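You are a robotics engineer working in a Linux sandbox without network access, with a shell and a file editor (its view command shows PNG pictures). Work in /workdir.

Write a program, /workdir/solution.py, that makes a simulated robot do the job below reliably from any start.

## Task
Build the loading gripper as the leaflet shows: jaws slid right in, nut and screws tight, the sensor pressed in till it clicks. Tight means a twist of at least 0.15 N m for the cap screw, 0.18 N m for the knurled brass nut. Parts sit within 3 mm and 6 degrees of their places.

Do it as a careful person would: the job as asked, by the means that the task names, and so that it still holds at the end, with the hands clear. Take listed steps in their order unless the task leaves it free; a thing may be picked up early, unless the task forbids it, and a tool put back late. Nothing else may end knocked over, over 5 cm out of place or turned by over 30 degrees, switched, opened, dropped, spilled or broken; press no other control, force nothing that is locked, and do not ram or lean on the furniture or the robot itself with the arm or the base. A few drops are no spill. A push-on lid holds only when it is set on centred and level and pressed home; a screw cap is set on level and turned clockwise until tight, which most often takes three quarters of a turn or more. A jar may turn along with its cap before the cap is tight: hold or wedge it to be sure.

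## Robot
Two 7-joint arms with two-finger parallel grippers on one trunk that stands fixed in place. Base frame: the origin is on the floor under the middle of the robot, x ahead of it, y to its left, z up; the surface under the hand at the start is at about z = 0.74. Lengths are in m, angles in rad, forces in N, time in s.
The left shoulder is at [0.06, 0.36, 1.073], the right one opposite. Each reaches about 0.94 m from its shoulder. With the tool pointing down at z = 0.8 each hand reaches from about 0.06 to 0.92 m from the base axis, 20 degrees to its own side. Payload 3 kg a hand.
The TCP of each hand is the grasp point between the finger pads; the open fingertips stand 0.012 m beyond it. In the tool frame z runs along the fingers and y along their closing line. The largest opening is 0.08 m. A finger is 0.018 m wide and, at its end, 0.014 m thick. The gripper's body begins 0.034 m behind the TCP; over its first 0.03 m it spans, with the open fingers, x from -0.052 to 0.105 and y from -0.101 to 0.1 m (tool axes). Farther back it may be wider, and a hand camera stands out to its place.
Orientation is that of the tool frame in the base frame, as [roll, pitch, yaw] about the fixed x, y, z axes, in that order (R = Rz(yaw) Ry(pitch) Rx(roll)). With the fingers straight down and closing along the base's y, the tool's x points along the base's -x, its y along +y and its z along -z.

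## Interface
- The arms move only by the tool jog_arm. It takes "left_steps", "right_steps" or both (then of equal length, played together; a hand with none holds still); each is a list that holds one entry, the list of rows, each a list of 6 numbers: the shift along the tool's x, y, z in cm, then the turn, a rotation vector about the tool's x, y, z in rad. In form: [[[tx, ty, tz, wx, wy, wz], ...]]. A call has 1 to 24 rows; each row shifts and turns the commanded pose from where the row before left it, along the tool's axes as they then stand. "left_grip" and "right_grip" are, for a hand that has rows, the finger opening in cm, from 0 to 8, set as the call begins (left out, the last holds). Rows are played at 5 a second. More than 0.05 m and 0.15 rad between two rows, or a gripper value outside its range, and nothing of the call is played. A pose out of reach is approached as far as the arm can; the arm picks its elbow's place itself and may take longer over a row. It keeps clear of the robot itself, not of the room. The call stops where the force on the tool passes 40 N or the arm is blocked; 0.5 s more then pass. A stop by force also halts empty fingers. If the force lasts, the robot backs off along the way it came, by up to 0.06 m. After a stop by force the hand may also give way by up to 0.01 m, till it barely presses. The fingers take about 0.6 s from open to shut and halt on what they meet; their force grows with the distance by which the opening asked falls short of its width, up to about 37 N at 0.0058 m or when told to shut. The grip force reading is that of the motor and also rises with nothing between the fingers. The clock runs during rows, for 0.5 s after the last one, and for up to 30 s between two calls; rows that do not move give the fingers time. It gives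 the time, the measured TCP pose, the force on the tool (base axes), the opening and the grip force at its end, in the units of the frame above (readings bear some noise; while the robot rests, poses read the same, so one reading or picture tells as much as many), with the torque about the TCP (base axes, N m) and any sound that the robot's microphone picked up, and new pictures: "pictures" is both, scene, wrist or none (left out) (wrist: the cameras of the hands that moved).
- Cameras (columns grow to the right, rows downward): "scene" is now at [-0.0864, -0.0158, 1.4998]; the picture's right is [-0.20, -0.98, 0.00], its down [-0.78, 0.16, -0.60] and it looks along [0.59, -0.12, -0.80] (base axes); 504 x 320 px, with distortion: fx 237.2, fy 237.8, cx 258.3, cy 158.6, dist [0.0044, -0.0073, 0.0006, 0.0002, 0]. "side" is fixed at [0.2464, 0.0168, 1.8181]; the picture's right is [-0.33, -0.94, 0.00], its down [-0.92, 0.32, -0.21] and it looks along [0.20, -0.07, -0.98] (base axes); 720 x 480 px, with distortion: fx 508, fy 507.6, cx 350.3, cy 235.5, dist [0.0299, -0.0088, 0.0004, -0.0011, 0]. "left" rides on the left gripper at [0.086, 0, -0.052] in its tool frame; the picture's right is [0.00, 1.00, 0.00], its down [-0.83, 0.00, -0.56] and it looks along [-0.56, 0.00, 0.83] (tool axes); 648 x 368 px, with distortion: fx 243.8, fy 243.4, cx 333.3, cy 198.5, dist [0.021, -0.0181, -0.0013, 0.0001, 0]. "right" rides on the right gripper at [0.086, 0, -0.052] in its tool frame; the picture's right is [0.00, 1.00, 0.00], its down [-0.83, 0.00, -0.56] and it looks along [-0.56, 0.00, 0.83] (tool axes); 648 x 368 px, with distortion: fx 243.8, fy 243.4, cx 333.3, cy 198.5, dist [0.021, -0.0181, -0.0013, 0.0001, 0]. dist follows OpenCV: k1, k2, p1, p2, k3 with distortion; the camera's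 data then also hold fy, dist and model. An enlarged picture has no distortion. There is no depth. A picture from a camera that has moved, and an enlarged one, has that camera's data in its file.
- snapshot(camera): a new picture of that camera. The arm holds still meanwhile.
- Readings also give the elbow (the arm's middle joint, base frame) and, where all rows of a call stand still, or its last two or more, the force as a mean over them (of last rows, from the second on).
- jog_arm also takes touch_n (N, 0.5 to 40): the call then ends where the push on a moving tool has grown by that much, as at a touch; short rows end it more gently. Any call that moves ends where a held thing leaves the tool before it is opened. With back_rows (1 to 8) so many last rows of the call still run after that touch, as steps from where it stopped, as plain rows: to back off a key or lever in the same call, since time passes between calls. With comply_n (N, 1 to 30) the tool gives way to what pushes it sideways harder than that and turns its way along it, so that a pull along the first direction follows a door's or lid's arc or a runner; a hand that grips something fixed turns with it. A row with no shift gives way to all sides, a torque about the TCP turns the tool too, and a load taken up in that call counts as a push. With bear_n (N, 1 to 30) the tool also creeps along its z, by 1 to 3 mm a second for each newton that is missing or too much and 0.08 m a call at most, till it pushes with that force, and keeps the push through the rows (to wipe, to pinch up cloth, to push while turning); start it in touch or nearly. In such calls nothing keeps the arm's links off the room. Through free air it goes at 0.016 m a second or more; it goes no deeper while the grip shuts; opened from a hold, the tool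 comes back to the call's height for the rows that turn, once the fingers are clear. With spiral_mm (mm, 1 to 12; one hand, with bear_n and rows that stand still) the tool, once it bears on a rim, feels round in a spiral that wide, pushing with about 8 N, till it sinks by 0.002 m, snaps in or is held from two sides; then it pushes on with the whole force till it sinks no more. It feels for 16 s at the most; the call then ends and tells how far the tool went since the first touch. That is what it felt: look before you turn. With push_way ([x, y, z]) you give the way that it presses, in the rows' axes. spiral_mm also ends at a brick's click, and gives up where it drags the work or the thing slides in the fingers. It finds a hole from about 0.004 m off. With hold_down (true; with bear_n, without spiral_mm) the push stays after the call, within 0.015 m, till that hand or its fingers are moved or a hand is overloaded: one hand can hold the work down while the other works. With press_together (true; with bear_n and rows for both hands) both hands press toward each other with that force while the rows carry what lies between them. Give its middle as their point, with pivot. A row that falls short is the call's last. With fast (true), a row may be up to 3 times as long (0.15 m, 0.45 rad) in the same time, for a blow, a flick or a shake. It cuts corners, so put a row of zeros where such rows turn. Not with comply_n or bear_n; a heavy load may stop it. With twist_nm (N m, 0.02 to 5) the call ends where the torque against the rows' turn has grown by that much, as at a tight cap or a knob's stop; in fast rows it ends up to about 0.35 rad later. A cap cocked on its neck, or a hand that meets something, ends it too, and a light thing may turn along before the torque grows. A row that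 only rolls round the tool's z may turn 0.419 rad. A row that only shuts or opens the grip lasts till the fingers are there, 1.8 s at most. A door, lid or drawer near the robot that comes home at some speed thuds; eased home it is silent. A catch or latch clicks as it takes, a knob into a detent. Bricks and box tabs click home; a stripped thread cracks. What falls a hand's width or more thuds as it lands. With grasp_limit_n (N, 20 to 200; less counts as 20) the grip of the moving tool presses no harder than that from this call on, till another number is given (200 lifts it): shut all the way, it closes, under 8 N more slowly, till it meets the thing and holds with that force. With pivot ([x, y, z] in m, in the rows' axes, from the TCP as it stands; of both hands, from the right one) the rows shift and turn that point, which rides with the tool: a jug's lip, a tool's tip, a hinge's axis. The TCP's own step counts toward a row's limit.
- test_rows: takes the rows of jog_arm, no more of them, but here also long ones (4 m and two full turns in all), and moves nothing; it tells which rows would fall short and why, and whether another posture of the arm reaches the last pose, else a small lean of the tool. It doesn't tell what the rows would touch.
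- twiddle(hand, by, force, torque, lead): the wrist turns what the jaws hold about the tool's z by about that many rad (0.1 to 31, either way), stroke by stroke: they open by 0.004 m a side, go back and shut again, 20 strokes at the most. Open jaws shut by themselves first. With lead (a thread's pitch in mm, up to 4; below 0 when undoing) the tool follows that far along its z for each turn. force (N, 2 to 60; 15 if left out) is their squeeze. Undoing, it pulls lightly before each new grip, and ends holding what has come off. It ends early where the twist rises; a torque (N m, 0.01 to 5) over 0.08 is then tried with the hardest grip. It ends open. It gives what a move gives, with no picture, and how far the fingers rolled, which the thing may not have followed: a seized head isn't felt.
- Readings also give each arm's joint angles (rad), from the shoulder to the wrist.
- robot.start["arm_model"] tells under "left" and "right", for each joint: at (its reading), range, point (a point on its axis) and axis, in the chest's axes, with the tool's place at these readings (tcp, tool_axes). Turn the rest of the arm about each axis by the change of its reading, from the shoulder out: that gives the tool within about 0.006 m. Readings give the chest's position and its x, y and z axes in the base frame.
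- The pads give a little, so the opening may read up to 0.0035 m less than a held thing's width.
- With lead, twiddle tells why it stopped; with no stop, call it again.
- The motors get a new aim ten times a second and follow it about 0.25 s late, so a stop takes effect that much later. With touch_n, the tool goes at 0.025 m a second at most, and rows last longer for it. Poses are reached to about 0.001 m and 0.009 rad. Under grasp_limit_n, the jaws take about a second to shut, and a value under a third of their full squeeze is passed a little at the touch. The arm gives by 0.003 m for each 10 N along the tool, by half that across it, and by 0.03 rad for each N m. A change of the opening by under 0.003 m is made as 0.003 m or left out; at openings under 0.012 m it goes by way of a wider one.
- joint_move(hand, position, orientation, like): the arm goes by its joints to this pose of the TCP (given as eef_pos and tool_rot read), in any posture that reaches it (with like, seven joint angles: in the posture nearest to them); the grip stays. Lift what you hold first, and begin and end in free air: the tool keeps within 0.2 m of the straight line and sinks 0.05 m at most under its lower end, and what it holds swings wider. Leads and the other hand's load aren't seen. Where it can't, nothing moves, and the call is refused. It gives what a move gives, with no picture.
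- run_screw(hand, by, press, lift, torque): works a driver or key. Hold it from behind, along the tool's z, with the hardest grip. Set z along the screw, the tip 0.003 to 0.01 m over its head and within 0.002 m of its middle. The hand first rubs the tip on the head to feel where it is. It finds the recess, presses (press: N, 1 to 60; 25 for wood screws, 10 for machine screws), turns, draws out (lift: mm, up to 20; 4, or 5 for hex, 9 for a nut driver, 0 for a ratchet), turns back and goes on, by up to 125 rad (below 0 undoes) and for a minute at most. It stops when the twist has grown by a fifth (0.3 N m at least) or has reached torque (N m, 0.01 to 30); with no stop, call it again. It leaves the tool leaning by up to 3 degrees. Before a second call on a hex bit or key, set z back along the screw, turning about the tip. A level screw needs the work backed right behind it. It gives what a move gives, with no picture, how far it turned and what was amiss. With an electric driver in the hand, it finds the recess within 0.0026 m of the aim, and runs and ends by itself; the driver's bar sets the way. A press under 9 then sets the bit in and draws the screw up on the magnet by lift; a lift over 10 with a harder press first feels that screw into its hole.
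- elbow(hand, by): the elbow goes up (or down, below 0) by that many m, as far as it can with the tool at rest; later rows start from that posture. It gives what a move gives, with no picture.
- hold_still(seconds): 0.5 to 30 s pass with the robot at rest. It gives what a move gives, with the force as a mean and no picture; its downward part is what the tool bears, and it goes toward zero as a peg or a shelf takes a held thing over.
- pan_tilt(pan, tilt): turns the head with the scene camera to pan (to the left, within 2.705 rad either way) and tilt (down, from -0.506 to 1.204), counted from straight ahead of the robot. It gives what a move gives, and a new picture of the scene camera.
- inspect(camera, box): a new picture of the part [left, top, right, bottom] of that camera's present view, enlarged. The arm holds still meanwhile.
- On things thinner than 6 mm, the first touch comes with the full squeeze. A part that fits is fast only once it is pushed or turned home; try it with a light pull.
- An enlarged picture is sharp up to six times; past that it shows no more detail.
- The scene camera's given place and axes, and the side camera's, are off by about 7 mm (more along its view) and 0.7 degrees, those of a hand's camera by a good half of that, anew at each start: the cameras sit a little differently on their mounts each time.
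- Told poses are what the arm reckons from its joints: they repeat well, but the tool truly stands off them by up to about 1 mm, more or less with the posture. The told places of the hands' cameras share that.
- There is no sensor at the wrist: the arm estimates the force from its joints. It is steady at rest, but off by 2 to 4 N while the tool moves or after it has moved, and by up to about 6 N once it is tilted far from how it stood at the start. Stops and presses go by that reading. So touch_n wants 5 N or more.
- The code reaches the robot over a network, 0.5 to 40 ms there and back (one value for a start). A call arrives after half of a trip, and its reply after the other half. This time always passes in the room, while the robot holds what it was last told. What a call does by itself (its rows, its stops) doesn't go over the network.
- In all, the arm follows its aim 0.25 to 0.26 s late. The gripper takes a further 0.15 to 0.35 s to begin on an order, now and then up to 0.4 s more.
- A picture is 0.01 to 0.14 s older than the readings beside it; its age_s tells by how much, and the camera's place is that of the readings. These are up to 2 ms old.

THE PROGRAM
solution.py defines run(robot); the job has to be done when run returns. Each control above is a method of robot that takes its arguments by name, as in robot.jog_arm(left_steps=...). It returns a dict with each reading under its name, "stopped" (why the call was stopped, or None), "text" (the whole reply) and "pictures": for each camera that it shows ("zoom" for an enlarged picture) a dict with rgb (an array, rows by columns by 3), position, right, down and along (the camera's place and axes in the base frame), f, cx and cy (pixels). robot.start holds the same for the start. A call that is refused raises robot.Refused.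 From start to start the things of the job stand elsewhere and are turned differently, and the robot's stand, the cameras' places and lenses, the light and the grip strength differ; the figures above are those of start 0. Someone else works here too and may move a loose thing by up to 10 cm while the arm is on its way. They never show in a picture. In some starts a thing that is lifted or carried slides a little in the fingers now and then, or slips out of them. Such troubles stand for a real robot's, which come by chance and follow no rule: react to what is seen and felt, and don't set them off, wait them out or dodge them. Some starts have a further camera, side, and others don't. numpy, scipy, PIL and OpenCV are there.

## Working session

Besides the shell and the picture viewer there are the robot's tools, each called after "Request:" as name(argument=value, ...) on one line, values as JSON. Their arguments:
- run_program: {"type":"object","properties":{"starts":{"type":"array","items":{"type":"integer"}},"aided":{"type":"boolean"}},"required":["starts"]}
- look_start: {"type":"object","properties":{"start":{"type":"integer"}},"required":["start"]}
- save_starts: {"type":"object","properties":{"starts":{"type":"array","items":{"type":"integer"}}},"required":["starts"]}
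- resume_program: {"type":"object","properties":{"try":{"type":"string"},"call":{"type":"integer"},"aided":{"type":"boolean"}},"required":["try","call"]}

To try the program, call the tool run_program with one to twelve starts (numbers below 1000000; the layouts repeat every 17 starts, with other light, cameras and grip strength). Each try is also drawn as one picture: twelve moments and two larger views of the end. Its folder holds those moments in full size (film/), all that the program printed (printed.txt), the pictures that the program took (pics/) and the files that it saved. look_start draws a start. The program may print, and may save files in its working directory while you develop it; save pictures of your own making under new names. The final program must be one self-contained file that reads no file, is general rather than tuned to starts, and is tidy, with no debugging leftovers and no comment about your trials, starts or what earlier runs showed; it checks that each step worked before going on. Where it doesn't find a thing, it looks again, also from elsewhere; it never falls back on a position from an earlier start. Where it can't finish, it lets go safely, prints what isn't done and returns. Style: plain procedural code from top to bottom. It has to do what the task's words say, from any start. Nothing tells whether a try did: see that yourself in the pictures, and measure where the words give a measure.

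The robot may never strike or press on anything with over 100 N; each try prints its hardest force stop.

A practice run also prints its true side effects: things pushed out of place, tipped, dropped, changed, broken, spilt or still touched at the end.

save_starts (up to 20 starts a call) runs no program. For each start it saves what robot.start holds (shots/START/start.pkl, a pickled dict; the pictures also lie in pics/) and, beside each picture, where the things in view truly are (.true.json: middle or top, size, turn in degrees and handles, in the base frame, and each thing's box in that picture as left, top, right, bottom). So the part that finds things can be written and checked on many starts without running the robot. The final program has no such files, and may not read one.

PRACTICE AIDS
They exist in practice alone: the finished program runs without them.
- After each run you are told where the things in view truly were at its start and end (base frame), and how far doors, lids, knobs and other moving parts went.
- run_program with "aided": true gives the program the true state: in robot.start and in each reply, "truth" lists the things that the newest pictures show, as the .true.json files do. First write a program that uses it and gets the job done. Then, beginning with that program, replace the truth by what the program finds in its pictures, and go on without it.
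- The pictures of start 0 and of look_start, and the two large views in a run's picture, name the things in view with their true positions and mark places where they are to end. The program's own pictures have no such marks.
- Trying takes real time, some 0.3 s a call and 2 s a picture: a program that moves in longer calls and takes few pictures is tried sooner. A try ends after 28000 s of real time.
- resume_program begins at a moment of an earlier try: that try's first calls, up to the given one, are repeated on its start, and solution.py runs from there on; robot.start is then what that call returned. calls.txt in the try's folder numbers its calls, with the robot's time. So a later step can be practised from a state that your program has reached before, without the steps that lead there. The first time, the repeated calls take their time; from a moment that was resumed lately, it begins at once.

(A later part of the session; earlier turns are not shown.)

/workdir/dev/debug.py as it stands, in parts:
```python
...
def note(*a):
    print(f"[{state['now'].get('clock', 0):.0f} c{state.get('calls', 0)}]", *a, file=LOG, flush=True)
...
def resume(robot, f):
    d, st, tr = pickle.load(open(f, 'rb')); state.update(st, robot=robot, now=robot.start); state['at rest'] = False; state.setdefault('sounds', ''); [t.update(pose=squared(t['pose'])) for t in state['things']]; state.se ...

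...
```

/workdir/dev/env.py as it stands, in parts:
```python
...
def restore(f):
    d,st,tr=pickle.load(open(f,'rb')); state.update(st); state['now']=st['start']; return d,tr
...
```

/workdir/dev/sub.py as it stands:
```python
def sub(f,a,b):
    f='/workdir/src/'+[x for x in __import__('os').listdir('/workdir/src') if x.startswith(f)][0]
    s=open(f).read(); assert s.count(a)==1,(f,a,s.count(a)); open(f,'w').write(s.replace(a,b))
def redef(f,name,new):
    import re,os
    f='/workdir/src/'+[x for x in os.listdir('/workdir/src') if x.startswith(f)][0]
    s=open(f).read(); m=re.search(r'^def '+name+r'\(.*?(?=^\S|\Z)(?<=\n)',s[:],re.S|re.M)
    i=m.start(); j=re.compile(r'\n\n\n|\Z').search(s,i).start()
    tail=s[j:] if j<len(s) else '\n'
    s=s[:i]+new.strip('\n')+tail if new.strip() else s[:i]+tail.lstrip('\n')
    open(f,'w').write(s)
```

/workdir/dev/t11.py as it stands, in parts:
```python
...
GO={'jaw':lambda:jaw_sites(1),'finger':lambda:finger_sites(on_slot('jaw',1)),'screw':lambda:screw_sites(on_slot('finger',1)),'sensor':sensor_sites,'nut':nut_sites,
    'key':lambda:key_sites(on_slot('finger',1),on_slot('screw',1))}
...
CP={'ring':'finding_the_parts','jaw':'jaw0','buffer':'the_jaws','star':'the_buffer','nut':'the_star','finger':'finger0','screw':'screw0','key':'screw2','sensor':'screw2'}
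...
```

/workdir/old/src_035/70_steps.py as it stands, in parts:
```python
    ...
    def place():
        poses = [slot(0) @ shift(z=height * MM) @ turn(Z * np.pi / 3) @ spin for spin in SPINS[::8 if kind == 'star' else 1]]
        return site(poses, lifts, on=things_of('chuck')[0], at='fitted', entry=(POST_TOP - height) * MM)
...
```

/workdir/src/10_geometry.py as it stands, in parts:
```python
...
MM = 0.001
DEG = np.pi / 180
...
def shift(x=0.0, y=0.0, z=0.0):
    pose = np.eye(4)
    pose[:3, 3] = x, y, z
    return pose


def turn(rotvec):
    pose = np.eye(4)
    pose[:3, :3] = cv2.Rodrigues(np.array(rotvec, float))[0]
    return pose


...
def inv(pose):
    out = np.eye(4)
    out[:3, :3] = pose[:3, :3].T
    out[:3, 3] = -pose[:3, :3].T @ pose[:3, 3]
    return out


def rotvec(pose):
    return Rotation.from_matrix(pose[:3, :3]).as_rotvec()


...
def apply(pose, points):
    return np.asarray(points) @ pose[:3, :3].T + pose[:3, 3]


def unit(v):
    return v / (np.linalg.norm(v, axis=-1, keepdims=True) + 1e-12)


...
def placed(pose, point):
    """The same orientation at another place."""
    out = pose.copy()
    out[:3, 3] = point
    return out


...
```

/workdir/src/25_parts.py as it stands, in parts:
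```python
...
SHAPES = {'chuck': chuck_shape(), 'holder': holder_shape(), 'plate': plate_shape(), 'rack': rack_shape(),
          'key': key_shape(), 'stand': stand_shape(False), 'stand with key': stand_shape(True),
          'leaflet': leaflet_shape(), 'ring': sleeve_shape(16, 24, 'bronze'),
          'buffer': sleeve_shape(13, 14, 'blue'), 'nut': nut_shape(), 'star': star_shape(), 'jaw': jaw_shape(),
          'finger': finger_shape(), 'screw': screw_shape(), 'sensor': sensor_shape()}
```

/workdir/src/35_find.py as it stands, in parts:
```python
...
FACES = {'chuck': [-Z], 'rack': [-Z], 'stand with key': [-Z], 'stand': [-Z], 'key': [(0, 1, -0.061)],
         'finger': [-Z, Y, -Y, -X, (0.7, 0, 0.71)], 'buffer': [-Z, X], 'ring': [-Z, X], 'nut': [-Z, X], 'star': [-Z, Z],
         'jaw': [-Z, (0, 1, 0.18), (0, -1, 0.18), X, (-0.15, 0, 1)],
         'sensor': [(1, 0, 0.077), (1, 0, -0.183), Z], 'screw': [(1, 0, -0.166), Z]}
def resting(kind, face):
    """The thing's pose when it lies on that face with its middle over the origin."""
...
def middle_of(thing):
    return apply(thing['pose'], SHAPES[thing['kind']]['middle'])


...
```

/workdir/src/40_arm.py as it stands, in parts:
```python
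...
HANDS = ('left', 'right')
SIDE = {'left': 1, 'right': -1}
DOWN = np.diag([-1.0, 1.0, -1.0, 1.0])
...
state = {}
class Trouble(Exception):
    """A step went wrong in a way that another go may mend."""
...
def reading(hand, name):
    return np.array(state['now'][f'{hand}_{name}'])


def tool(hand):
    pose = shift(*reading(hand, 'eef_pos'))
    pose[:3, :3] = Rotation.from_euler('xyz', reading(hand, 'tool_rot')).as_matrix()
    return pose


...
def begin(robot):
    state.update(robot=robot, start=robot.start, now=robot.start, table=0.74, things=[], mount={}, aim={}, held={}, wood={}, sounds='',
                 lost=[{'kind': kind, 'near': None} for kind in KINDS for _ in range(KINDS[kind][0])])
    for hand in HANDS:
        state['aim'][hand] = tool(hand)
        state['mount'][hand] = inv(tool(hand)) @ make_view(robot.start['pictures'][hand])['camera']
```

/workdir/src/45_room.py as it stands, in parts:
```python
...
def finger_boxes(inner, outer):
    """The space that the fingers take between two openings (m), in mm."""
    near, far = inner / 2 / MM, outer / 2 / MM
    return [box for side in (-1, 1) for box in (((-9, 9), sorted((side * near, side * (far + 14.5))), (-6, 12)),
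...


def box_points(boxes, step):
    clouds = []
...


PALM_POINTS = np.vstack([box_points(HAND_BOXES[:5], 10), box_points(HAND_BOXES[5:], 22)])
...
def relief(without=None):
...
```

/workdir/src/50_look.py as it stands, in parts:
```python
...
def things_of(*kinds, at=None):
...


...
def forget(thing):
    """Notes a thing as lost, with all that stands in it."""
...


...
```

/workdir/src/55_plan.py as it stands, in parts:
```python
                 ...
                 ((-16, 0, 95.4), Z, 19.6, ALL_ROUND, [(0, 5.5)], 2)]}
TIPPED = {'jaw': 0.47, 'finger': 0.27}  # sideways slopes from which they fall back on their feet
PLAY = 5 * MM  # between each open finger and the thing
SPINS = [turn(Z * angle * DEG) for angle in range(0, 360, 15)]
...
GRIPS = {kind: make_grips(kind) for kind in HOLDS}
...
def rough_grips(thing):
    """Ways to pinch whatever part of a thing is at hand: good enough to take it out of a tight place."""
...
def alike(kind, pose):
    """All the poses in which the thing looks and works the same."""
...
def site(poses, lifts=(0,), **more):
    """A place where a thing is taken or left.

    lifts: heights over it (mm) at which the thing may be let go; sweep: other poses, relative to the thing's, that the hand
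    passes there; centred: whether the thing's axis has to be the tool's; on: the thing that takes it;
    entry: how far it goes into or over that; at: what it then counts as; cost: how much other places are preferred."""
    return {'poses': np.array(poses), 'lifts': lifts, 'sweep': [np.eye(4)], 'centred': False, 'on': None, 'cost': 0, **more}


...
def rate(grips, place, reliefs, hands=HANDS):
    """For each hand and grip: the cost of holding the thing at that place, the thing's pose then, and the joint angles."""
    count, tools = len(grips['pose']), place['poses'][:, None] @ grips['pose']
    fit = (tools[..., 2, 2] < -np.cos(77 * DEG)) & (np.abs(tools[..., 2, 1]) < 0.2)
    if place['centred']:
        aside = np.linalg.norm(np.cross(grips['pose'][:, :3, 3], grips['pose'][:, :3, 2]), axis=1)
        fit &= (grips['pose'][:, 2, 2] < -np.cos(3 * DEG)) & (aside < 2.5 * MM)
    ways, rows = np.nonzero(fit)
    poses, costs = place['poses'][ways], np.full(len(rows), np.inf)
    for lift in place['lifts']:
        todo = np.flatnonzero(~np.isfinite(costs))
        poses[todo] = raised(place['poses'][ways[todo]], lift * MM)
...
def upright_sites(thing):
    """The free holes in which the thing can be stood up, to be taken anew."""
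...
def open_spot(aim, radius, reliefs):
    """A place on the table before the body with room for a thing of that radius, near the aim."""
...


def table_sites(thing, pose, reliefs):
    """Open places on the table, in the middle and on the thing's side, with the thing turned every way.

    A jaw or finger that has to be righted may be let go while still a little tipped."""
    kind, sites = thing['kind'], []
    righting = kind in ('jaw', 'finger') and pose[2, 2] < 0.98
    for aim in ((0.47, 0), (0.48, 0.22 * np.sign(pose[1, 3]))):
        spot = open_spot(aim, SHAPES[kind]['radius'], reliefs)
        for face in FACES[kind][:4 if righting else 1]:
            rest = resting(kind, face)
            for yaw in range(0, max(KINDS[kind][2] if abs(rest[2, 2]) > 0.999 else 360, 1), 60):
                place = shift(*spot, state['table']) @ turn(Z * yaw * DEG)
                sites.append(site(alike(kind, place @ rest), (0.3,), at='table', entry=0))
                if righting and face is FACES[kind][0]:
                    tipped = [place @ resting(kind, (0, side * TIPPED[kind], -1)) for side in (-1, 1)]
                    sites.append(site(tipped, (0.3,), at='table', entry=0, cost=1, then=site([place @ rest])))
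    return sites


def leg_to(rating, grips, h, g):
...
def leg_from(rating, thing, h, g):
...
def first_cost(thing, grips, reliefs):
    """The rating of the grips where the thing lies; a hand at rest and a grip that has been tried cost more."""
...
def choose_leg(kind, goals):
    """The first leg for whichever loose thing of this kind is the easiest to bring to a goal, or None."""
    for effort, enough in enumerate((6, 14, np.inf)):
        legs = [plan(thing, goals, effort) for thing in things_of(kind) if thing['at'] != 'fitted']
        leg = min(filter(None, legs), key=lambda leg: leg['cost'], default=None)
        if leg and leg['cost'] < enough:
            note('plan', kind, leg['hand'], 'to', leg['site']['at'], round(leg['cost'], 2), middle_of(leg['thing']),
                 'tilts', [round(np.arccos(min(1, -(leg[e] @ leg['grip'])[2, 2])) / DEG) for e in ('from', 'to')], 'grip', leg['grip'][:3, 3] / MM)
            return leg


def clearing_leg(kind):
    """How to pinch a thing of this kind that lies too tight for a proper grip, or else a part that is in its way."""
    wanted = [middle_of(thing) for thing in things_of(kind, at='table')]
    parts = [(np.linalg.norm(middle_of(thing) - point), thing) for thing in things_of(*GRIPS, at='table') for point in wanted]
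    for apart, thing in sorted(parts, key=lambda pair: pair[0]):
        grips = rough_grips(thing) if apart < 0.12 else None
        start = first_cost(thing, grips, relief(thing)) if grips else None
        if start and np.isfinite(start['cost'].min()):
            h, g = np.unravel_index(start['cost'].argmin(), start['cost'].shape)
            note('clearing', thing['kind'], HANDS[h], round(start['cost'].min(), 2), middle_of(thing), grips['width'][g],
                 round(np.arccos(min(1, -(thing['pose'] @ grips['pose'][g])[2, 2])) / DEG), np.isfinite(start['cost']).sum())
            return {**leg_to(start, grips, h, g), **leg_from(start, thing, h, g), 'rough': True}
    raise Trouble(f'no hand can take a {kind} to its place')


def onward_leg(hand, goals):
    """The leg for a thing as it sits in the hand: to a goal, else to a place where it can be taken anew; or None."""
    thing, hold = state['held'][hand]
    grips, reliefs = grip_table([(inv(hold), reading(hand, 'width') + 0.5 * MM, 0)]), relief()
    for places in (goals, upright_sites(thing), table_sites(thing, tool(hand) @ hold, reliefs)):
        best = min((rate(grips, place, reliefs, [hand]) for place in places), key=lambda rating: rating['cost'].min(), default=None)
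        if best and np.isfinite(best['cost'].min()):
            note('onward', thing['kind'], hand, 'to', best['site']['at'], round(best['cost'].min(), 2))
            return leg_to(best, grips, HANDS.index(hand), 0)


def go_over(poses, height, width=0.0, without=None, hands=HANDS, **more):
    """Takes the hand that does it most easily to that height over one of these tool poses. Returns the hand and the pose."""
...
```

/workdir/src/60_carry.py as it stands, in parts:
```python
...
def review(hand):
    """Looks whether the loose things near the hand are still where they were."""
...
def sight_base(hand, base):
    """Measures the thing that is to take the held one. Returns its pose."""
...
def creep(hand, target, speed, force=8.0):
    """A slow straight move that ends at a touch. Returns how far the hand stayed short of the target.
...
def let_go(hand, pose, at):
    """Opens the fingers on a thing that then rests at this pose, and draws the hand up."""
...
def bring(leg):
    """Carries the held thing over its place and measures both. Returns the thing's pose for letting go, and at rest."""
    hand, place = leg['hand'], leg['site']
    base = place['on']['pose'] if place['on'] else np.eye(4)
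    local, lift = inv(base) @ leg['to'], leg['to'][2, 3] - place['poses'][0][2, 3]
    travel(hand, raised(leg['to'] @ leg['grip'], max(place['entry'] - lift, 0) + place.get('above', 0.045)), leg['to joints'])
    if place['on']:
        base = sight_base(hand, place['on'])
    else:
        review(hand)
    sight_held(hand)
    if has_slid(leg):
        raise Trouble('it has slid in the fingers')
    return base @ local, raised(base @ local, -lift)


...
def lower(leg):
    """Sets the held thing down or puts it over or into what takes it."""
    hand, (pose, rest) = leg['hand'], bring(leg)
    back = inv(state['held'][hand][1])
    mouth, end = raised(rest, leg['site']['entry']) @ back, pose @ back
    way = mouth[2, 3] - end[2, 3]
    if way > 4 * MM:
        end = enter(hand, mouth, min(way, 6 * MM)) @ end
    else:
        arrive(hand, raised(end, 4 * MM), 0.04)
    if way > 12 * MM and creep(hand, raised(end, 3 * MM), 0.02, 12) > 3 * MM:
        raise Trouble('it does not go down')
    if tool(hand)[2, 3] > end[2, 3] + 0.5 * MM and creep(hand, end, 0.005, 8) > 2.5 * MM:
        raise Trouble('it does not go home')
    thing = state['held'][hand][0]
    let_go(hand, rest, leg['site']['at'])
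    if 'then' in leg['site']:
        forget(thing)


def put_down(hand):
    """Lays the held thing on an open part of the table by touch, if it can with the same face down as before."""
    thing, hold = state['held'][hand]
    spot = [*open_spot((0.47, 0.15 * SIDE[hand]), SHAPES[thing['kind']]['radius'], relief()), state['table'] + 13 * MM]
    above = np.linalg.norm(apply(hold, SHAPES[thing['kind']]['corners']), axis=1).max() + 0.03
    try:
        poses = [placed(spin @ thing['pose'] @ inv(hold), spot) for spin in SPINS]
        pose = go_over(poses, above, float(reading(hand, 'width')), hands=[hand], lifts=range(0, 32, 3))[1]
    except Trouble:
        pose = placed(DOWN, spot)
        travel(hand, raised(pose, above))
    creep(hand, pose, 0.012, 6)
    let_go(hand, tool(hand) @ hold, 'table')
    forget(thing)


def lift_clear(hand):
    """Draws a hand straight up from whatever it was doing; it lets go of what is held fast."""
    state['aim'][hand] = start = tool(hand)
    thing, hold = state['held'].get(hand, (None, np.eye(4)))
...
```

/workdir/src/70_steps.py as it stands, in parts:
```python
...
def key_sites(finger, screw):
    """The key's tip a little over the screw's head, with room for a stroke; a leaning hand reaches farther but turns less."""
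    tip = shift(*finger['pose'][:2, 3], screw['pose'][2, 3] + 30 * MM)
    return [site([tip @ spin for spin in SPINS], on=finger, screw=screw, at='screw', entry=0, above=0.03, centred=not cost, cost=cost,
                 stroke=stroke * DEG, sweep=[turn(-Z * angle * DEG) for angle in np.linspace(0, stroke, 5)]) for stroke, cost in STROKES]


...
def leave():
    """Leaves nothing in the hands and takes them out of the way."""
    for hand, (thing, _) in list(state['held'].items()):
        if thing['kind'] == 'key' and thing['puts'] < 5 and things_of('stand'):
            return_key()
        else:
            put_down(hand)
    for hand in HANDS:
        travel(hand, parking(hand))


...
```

```bash
cd /workdir && python3 - <<'E'
exec(open('dev/sub.py').read())
redef('55','table_sites','''
def laying_down(kind, grips):
    """For each grip the best of the leaning hands for laying the thing on its usual face: a cost, the lean, the tool's height."""
    leans = np.array([turn(Y * tilt * DEG) @ DOWN for tilt in range(-45, 76, 5)])
    downs = -leans[:, 2, :3] @ grips[:, :3, :3].transpose(0, 2, 1)
    faces = [apply(turn(rotvec(pose)), unit(np.array(FACES[kind][0], float))) for pose in alike(kind, np.eye(4))]
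    amiss = np.arccos(np.clip((downs @ np.transpose(faces)).max(2), -1, 1))
    thing = (downs @ SHAPES[kind]['corners'].T).max(2) - np.sum(downs * grips[:, None, :3, 3], axis=2)
    hand = (-leans[:, 2, :3] @ np.vstack([PALM_POINTS + (0, 0, 4 * MM), box_points(finger_boxes(0, 0), 99)]).T).max(1) + 1 * MM
    costs = 5 * amiss + 60 * np.maximum(hand - thing, 0)
    return costs.min(1), leans[costs.argmin(1)], hand[costs.argmin(1)]
''')
sub('55',"TIPPED = {'jaw': 0.47, 'finger': 0.27}  # sideways slopes from which they fall back on their feet\n","")
sub('55',"""centred: whether the thing's axis has to be the tool's; on: the thing that takes it;
""","""tilt: how far the hand may lean; centred: whether the thing's axis has to be the tool's; on: the thing that takes it;
""")
sub('55',"'sweep': [np.eye(4)], 'centred'","'sweep': [np.eye(4)], 'tilt': 77 * DEG, 'centred'")
sub('55',"-np.cos(77 * DEG))","-np.cos(place['tilt']))")
sub('70',"centred=not cost, cost=cost,\n                 stroke","centred=not cost, cost=cost,\n                 tilt=27 * DEG, stroke")
redef('55','plan','''
def plan(thing, goals, holes):
    """The first leg of the cheapest way to a goal, directly or by way of one of these holes; or None."""
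    grips, reliefs = GRIPS[thing['kind']], relief(thing)
    start = first_cost(thing, grips, reliefs)
    if not np.isfinite(start['cost'].min()) or len(thing.get('tried', [])) > 3:
        return None
    ends = [rate(grips, place, reliefs) for place in goals + holes]
    togo = [0.0] * len(goals) + [3 + min(np.min(hole['cost'] + end['cost']) for end in ends[:len(goals)]) for hole in ends[len(goals):]]
    totals = np.array([start['cost'] + end['cost'] + rest for end, rest in zip(ends, togo)])
    i, h, g = np.unravel_index(totals.argmin(), totals.shape)
    if np.isfinite(totals.min()):
        return {**leg_to(ends[i], grips, h, g), **leg_from(start, thing, h, g), 'cost': totals.min()}
''')
sub('55',"""    for effort, enough in enumerate((6, 14, np.inf)):
        legs = [plan(thing, goals, effort) for thing in things_of(kind) if thing['at'] != 'fitted']""",
"""    for enough in (6, np.inf):
        legs = [plan(thing, goals, upright_sites(thing) if enough > 6 else []) for thing in things_of(kind) if thing['at'] != 'fitted']""")
redef('55','clearing_leg','''
def clearing_leg(kind):
    """How to pinch a thing of this kind that lies too badly for a proper grip, or else a part that is in its way."""
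    wanted = [middle_of(thing) for thing in things_of(kind) if thing['at'] in ('table', 'rack')]
    parts = [(np.linalg.norm(middle_of(thing) - point), thing) for thing in things_of(*GRIPS, at='table') + things_of(kind, at='rack') for point in wanted]
    for apart, thing in sorted(parts, key=lambda pair: pair[0]):
        if apart < 0.12:
            grips = rough_grips(thing)
            start = first_cost(thing, grips, relief(thing))
            costs = start['cost'] + laying_down(thing['kind'], grips['pose'])[0]
            h, g = np.unravel_index(costs.argmin(), costs.shape)
            if np.isfinite(costs.min()):
                note('clearing', thing['kind'], HANDS[h], round(start['cost'][h, g], 2), round(costs.min(), 2), middle_of(thing), grips['width'][g],
                     round(np.arccos(min(1, -(thing['pose'] @ grips['pose'][g])[2, 2])) / DEG), np.isfinite(start['cost']).sum())
                return {**leg_to(start, grips, h, g), **leg_from(start, thing, h, g), 'rough': True}
    raise Trouble(f'no hand can take a {kind} to its place')
''')
sub('55',"for places in (goals, upright_sites(thing), table_sites(thing, tool(hand) @ hold, reliefs)):","for places in (goals, upright_sites(thing)):")
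sub('55','to a goal, else to a place where it can be taken anew; or None."""','to a goal, else to a hole from which it can be taken anew; or None."""')
sub('60',"""    thing = state['held'][hand][0]
    let_go(hand, rest, leg['site']['at'])
    if 'then' in leg['site']:
        forget(thing)
""","""    let_go(hand, rest, leg['site']['at'])
""")
redef('60','put_down','''
def put_down(hand):
    """Lays the held thing on an open part of the table by touch, as near to its usual face as can be, and each time turned anew."""
    thing, hold = state['held'][hand]
    shape, (_, (leaning,), (height,)) = SHAPES[thing['kind']], laying_down(thing['kind'], inv(hold)[None])
    spot = [*open_spot((0.47, 0.15 * SIDE[hand]), shape['radius'], relief()), state['table'] + height]
    above = np.linalg.norm(apply(hold, shape['corners']), axis=1).max() + 0.02
    state['spin'] += 137 * DEG
    poses = [placed(turn(Z * state['spin']) @ spin @ leaning, spot) for spin in SPINS]
    options = {'width': float(reading(hand, 'width')), 'hands': [hand], 'lifts': (0, 2, 5, 10, 20)}
    try:
        pose = go_over(poses[:8], above, **options)[1]
    except Trouble:
        pose = go_over(poses, above, **options)[1]
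    note('put down', thing['kind'], pose[:3, 3], pose[:3, 2], (pose @ hold)[2, :3])
    creep(hand, pose, 0.012, 6)
    let_go(hand, tool(hand) @ hold, 'table')
    forget(thing)
''')
sub('40',"wood={}, sounds='',","wood={}, sounds='', spin=0.0,")
sub('60',"""    if place['on']:
        base = sight_base(hand, place['on'])
    else:
        review(hand)
""","""    base = sight_base(hand, place['on'])
""")
sub('60',"""    base = place['on']['pose'] if place['on'] else np.eye(4)
    local, lift = inv(base) @ leg['to'],""","""    local, lift = inv(place['on']['pose']) @ leg['to'],""")
sub('55',"'centred': False, 'on': None, 'cost': 0","'centred': False, 'cost': 0")
E
sed -i "s/state.setdefault('sounds', '');/state.setdefault('sounds', ''); state.setdefault('spin', 0.0);/" dev/debug.py
cat > dev/t12.py <<'E'
exec(open('/workdir/dev/t11.py').read().split("def chainof")[0])
def chainof(kind,th):
    for i in range(4):
        t0=time.time(); goals=GO[kind](); leg=choose_leg(kind,goals)
        if not leg:
            try: leg=clearing_leg(kind)
            except Trouble as e: print('   !!!',e); return
            c,(L,),(h,)=laying_down(kind,leg['grip'][None]); P=L@inv(leg['grip']); down=-P[2,:3]
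            F=[unit(np.array(f,float)) for f in FACES[kind]]+([Z] if kind in('nut','ring','buffer') else [])
            if kind in('screw','sensor'): down=np.array([np.hypot(*down[:2]),0,down[2]])
            ang=[np.degrees(np.arccos(np.clip(down@f,-1,1))) for f in F]; f=F[int(np.argmin(ang))]
            print('      lay tilt',round(np.degrees(np.arctan2(-L[0,2],-L[2,2]))),'drop',round((h+apply(P,SHAPES[kind]['corners'])[:,2].min())/MM),'angles',np.round(ang),round(time.time()-t0),'s')
            th['pose']=shift(*open_spot((0.47,0.15),0.04,relief(th)),0.74)@turn(Z*(i+1)*2.4)@resting(kind,f); continue
        s=leg['site']
        if any(s is g for g in goals): print('      ok',round(time.time()-t0),s.get('stroke','')); return
        th['pose']=placed(leg['to'],[*leg['to'][:2,3],s['poses'][0][2,3]]); th['at']=s['at']
for kind in sys.argv[1:]:
    for face in FACES[kind][kind not in('key','screw','sensor'):]:
        restore(f'/workdir/runs/035_start2/{CP[kind]}.pkl'); state['things']=[t for t in state['things'] if t['kind']!=kind or t['at']=='fitted']
        spot=open_spot((0.45,0.2),0.04,relief()); th={'kind':kind,'at':'table','pose':shift(*spot,0.74)@turn(Z*0.6)@resting(kind,face)}; state['things'].append(th)
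        print(kind,face,spot); chainof(kind,th)
E
(python3 dev/t12.py jaw nut star > v/o1.txt 2>&1 &  python3 dev/t12.py finger key screw sensor > v/o2.txt 2>&1; wait); cat v/o1.txt v/o2.txt | cut -c1-130
```

```text
jaw (0, 1, 0.18) [0.42 0.17]
clearing jaw left 3.7 4.8 [0.42  0.17  0.751] 0.054 30 10237
      lay tilt 60 drop 2 angles [ 11.  90. 110.  94. 164.] 8 s
plan jaw right to fitted 0.36 [0.42  0.17  0.757] tilts [0, 0] grip [ 0.  0. 28.]
      ok 0 
jaw (0, -1, 0.18) [0.42 0.17]
clearing jaw right 2.36 4.33 [0.42  0.17  0.751] 0.058 20 10965
      lay tilt 65 drop 1 angles [ 22. 115.  85. 106. 151.] 9 s
plan jaw right to fitted 0.36 [0.42  0.17  0.757] tilts [0, 0] grip [ 0.  0. 28.]
      ok 0 
jaw [1. 0. 0.] [0.42 0.17]
clearing jaw left 1.98 2.37 [0.42  0.17  0.766] 0.02 30 22516
      lay tilt 60 drop 0 angles [  4.  96. 105.  90. 170.] 14 s
plan jaw right to fitted 0.36 [0.42  0.17  0.757] tilts [0, 0] grip [ 0.  0. 28.]
      ok 0 
jaw (-0.15, 0, 1) [0.42 0.17]
clearing jaw right 2.33 8.35 [0.42  0.17  0.754] 0.036000000000000004 30 18955
      lay tilt 75 drop 2 angles [ 67. 117.  71. 146. 105.] 12 s
plan jaw right to fitted 0.36 [0.42  0.17  0.757] tilts [0, 0] grip [ 0.  0. 28.]
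      ok 0 
nut [1. 0. 0.] [0.479 0.18 ]
clearing nut left 1.9 2.77 [0.479 0.18  0.753] 0.026000000000000002 30 10360
      lay tilt 55 drop 5 angles [  7.  85. 173.] 7 s
plan nut left to fitted 0.52 [0.479 0.18  0.746] tilts [0, 0] grip [ 0.   0.  13.5]
      ok 0 
star [0. 0. 1.] [0.479 0.18 ]
clearing star right 2.07 9.49 [0.479 0.18  0.747] 0.062 20 3494
      lay tilt 75 drop -2 angles [85. 95.] 3 s
plan star left to fitted 1.14 [0.479 0.18  0.747] tilts [0, 0] grip [ 0.   0.  17.5]
      ok 0 
finger [0. 1. 0.] [0.449 0.2  ]
clearing finger right 2.44 2.93 [0.449 0.2   0.751] 0.012 50 11712
      lay tilt -40 drop -1 angles [  6.  90.  90.  96. 130.] 8 s
plan finger left to fitted 0.55 [0.479 0.18  0.765] tilts [0, 0] grip [-21.5   0.   40. ]
      ok 0 
finger [-0. -1. -0.] [0.449 0.2  ]
clearing finger right 1.81 2.46 [0.449 0.2   0.751] 0.014 20 14575
      lay tilt 65 drop -1 angles [  8.  95.  85.  84. 141.] 10 s
plan finger left to fitted 0.55 [0.479 0.18  0.765] tilts [0, 0] grip [-21.5   0.   40. ]
      ok 0 
finger [-1. -0. -0.] [0.449 0.2  ]
clearing finger right 2.27 2.93 [0.449 0.2   0.764] 0.024 20 17386
      lay tilt 65 drop -1 angles [  8.  84.  96.  85. 140.] 12 s
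plan finger left to fitted 0.55 [0.479 0.18  0.765] tilts [0, 0] grip [-21.5   0.   40. ]
      ok 0 
finger (0.7, 0, 0.71) [0.449 0.2  ]
clearing finger left 2.21 4.88 [0.449 0.2   0.746] 0.024 30 21132
      lay tilt 75 drop 0 angles [ 31.  86.  94. 120. 105.] 13 s
plan finger left to fitted 0.55 [0.479 0.18  0.765] tilts [0, 0] grip [-21.5   0.   40. ]
      ok 0 
key (0, 1, -0.061) [0.449 0.2  ]
clearing key right 1.55 1.55 [0.449 0.2   0.747] 0.05 0 5175
      lay tilt 0 drop 0 angles [0.] 9 s
clearing key right 1.57 1.57 [0.479 0.18  0.747] 0.048 0 2471
      lay tilt 0 drop -1 angles [0.] 8 s
clearing key left 1.61 1.61 [0.479 0.18  0.747] 0.05 0 4475
      lay tilt 0 drop -1 angles [0.] 9 s
clearing key right 1.57 1.57 [0.479 0.18  0.747] 0.05 0 4834
      lay tilt 0 drop -1 angles [0.] 9 s
screw (1, 0, -0.166) [0.449 0.2  ]
plan screw left to fitted 2.73 [0.449 0.2   0.746] tilts [21, 60] grip [ 7.794  0.    25.5  ]
      ok 2 
screw [0. 0. 1.] [0.449 0.2  ]
clearing screw right 1.44 3.26 [0.449 0.2   0.753] 0.008 30 9629
      lay tilt 50 drop 2 angles [19. 80.] 22 s
plan screw right to fitted 3.16 [0.479 0.18  0.746] tilts [21, 60] grip [ 7.794  0.    25.5  ]
      ok 2 
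sensor (1, 0, 0.077) [0.449 0.2  ]
plan sensor left to fitted 3.02 [0.449 0.2   0.75 ] tilts [42, 53] grip [-8.69   0.    37.996]
      ok 2 
sensor (1, 0, -0.183) [0.449 0.2  ]
plan sensor left to fitted 2.19 [0.449 0.2   0.75 ] tilts [42, 38] grip [-4.261  0.    42.553]
      ok 2 
sensor [0. 0. 1.] [0.449 0.2  ]
clearing sensor right 1.48 1.98 [0.449 0.2   0.763] 0.02 30 21261
      lay tilt 50 drop 0 angles [ 6. 20. 80.] 13 s
plan sensor right to fitted 2.98 [0.479 0.18  0.75 ] tilts [42, 53] grip [-8.69   0.    37.996]
      ok 2 
```

```bash
cd /workdir && ls && wc -l src/*.py && cat dev/build.sh && cat dev/t12.py
```

```text
dev
old
pics
runs
shots
solution.py
src
start0
tools_tmp.py
v
    87 src/10_geometry.py
    92 src/20_shapes.py
   184 src/25_parts.py
   122 src/30_fit.py
   290 src/35_find.py
   187 src/40_arm.py
   121 src/45_room.py
   166 src/50_look.py
   275 src/55_plan.py
   399 src/60_carry.py
   336 src/70_steps.py
  2259 total
#!/bin/bash
# build.sh [dev files...]: joins the sources into solution.py
cd /workdir; cat src/[0-9]*.py "$@" > solution.py; python3 -c "import ast;ast.parse(open('/workdir/solution.py').read())"
exec(open('/workdir/dev/t11.py').read().split("def chainof")[0])
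def chainof(kind,th):
    for i in range(4):
        t0=time.time(); goals=GO[kind](); leg=choose_leg(kind,goals)
        if not leg:
            try: leg=clearing_leg(kind)
            except Trouble as e: print('   !!!',e); return
            c,(L,),(h,)=laying_down(kind,leg['grip'][None]); P=L@inv(leg['grip']); down=-P[2,:3]
            F=[unit(np.array(f,float)) for f in FACES[kind]]+([Z] if kind in('nut','ring','buffer') else [])
            if kind in('screw','sensor'): down=np.array([np.hypot(*down[:2]),0,down[2]])
            ang=[np.degrees(np.arccos(np.clip(down@f,-1,1))) for f in F]; f=F[int(np.argmin(ang))]
            print('      lay tilt',round(np.degrees(np.arctan2(-L[0,2],-L[2,2]))),'drop',round((h+apply(P,SHAPES[kind]['corners'])[:,2].min())/MM),'angles',np.round(ang),round(time.time()-t0),'s')
            th['pose']=shift(*open_spot((0.47,0.15),0.04,relief(th)),0.74)@turn(Z*(i+1)*2.4)@resting(kind,f); continue
        s=leg['site']
        if any(s is g for g in goals): print('      ok',round(time.time()-t0),s.get('stroke','')); return
        th['pose']=placed(leg['to'],[*leg['to'][:2,3],s['poses'][0][2,3]]); th['at']=s['at']
for kind in sys.argv[1:]:
    for face in FACES[kind][kind not in('key','screw','sensor'):]:
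        restore(f'/workdir/runs/035_start2/{CP[kind]}.pkl'); state['things']=[t for t in state['things'] if t['kind']!=kind or t['at']=='fitted']
        spot=open_spot((0.45,0.2),0.04,relief()); th={'kind':kind,'at':'table','pose':shift(*spot,0.74)@turn(Z*0.6)@resting(kind,face)}; state['things'].append(th)
        print(kind,face,spot); chainof(kind,th)
```

```bash
cd /workdir && cat src/10_*.py src/20_*.py
```

```text
import cv2
import numpy as np
from scipy.optimize import least_squares
from scipy.spatial import ConvexHull, cKDTree
from scipy.spatial.transform import Rotation

MM = 0.001
DEG = np.pi / 180
X, Y, Z = np.eye(3)


# ---------------------------------------------------------------- poses (4 x 4 matrices)

def shift(x=0.0, y=0.0, z=0.0):
    pose = np.eye(4)
    pose[:3, 3] = x, y, z
    return pose


def turn(rotvec):
    pose = np.eye(4)
    pose[:3, :3] = cv2.Rodrigues(np.array(rotvec, float))[0]
    return pose


def nudge(six):
    """Pose made of a shift and a rotation vector."""
    return shift(*six[:3]) @ turn(six[3:])


def inv(pose):
    out = np.eye(4)
    out[:3, :3] = pose[:3, :3].T
    out[:3, 3] = -pose[:3, :3].T @ pose[:3, 3]
    return out


def rotvec(pose):
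    return Rotation.from_matrix(pose[:3, :3]).as_rotvec()


def squared(pose):
    """The pose without the rounding errors in its axes."""
    return nudge(np.r_[pose[:3, 3], rotvec(pose)])


def gap(a, b):
    """Shift and rotation vector that lead from a to b, in a's axes."""
    step = inv(a) @ b
    return np.r_[step[:3, 3], rotvec(step)]


def apply(pose, points):
    return np.asarray(points) @ pose[:3, :3].T + pose[:3, 3]


def unit(v):
    return v / (np.linalg.norm(v, axis=-1, keepdims=True) + 1e-12)


def heading(pose):
    return np.arctan2(pose[1, 0], pose[0, 0])


def wrap(angle, period=2 * np.pi):
    return (angle + period / 2) % period - period / 2


def placed(pose, point):
    """The same orientation at another place."""
    out = pose.copy()
    out[:3, 3] = point
    return out


def raised(pose, height):
    return shift(z=height) @ pose


def lean(a, b):
    """The angle between the z axes of two poses."""
    return np.arccos(np.clip(a[:3, 2] @ b[:3, 2], -1, 1))


def levelled(pose, like):
    """The pose at the height and with the lean of the other."""
    return placed(turn(Z * heading(pose @ inv(like))) @ like, [*pose[:2, 3], like[2, 3]])


# ---------------------------------------------------------------- shapes of the things (given in mm)
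# A shape holds sample points on its sharp edges, rows for the outlines of its round faces,
# convex solids with their colours, and a filling of points inside them.

def new_shape(step=1.0):
    return {'step': step, 'edges': [], 'rounds': [], 'solids': []}


def add_line(shape, a, b):
    a, b = np.array(a, float), np.array(b, float)
    n = max(1, int(np.linalg.norm(b - a) / shape['step']))
    for s in (np.arange(n) + 0.5) / n:
        shape['edges'].append(np.r_[(a + s * (b - a)) * MM, unit(b - a)])


def add_path(shape, points, closed=True):
    points = list(points)
    for a, b in zip(points, points[1:] + points[:1] if closed else points[1:]):
        add_line(shape, a, b)


def add_circle(shape, r, z, x=0.0, y=0.0, step=None):
    n = max(16, int(2 * np.pi * r / (step or shape['step'])))
    for a in np.arange(n) * 2 * np.pi / n:
        c, s = np.cos(a), np.sin(a)
        shape['edges'].append(np.array([(x + r * c) * MM, (y + r * s) * MM, z * MM, -s, c, 0]))


def add_solid(shape, points, colour):
    points = np.array(points, float) * MM
    hull = ConvexHull(points)
    planes = np.unique(np.round(hull.equations, 6), axis=0)
    shape['solids'].append({'points': points[hull.vertices], 'planes': planes, 'colour': colour})


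def add_box(shape, xs, ys, zs, colour):
    add_solid(shape, [(x, y, z) for x in xs for y in ys for z in zs], colour)


def add_prism(shape, low, high, colour):
    """Convex prism between two outlines, with all its edges."""
    add_path(shape, low)
    add_path(shape, high)
    for a, b in zip(low, high):
        add_line(shape, a, b)
    add_solid(shape, list(low) + list(high), colour)


def add_cone(shape, a, b, r0, r1):
    """The outline of a round face between two points on its axis."""
    a, b = np.array(a, float), np.array(b, float)
    length = np.linalg.norm(b - a)
    n = int(length / shape['step'])
    for s in (np.arange(n) + 0.5) / max(n, 1):
        shape['rounds'].append(np.r_[(a + s * (b - a)) * MM, unit(b - a), (r0 + s * (r1 - r0)) * MM, (r0 - r1) / length])


def add_round(shape, profile, colour, x=0.0, y=0.0, rims=None):
    """Convex turned piece from (radius, height) pairs, bottom first; rims picks its sharp circles."""
    for i in range(len(profile)) if rims is None else rims:
        add_circle(shape, *profile[i], x, y)
    for (r0, z0), (r1, z1) in zip(profile, profile[1:]):
        add_cone(shape, (x, y, z0), (x, y, z1), r0, r1)
    around = np.arange(20) * np.pi / 10
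    add_solid(shape, [(x + r * np.cos(a), y + r * np.sin(a), z) for r, z in profile for a in around], colour)


def level(outline, z):
    return [(x, y, z) for x, y in outline]


def spun(outline, angle):
    c, s = np.cos(angle), np.sin(angle)
    return [(c * x - s * y, s * x + c * y) for x, y in outline]


def finish(shape):
    shape['edges'] = np.array(shape['edges']).reshape(-1, 6)
    shape['rounds'] = np.array(shape['rounds']).reshape(-1, 8)
    shape['corners'] = np.vstack([solid['points'] for solid in shape['solids']])
    shape['middle'] = (shape['corners'].min(0) + shape['corners'].max(0)) / 2
    shape['radius'] = np.linalg.norm(shape['corners'] - shape['middle'], axis=1).max()
    cloud = np.random.default_rng(0).uniform(shape['corners'].min(0), shape['corners'].max(0), (3000, 3))
    colours = np.full(len(cloud), '', object)
    for solid in shape['solids']:
        colours[(cloud @ solid['planes'][:, :3].T + solid['planes'][:, 3]).max(1) < 0] = solid['colour']
    shape['cloud'] = cloud[colours != ''][:400]
    cloud, colours = shape['cloud'][:60], colours[colours != ''][:60]
    shape['filling'] = {colour: cloud[colours == colour] for colour in sorted(set(colours), key=list(colours).count)[::-1]}
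    return shape
```

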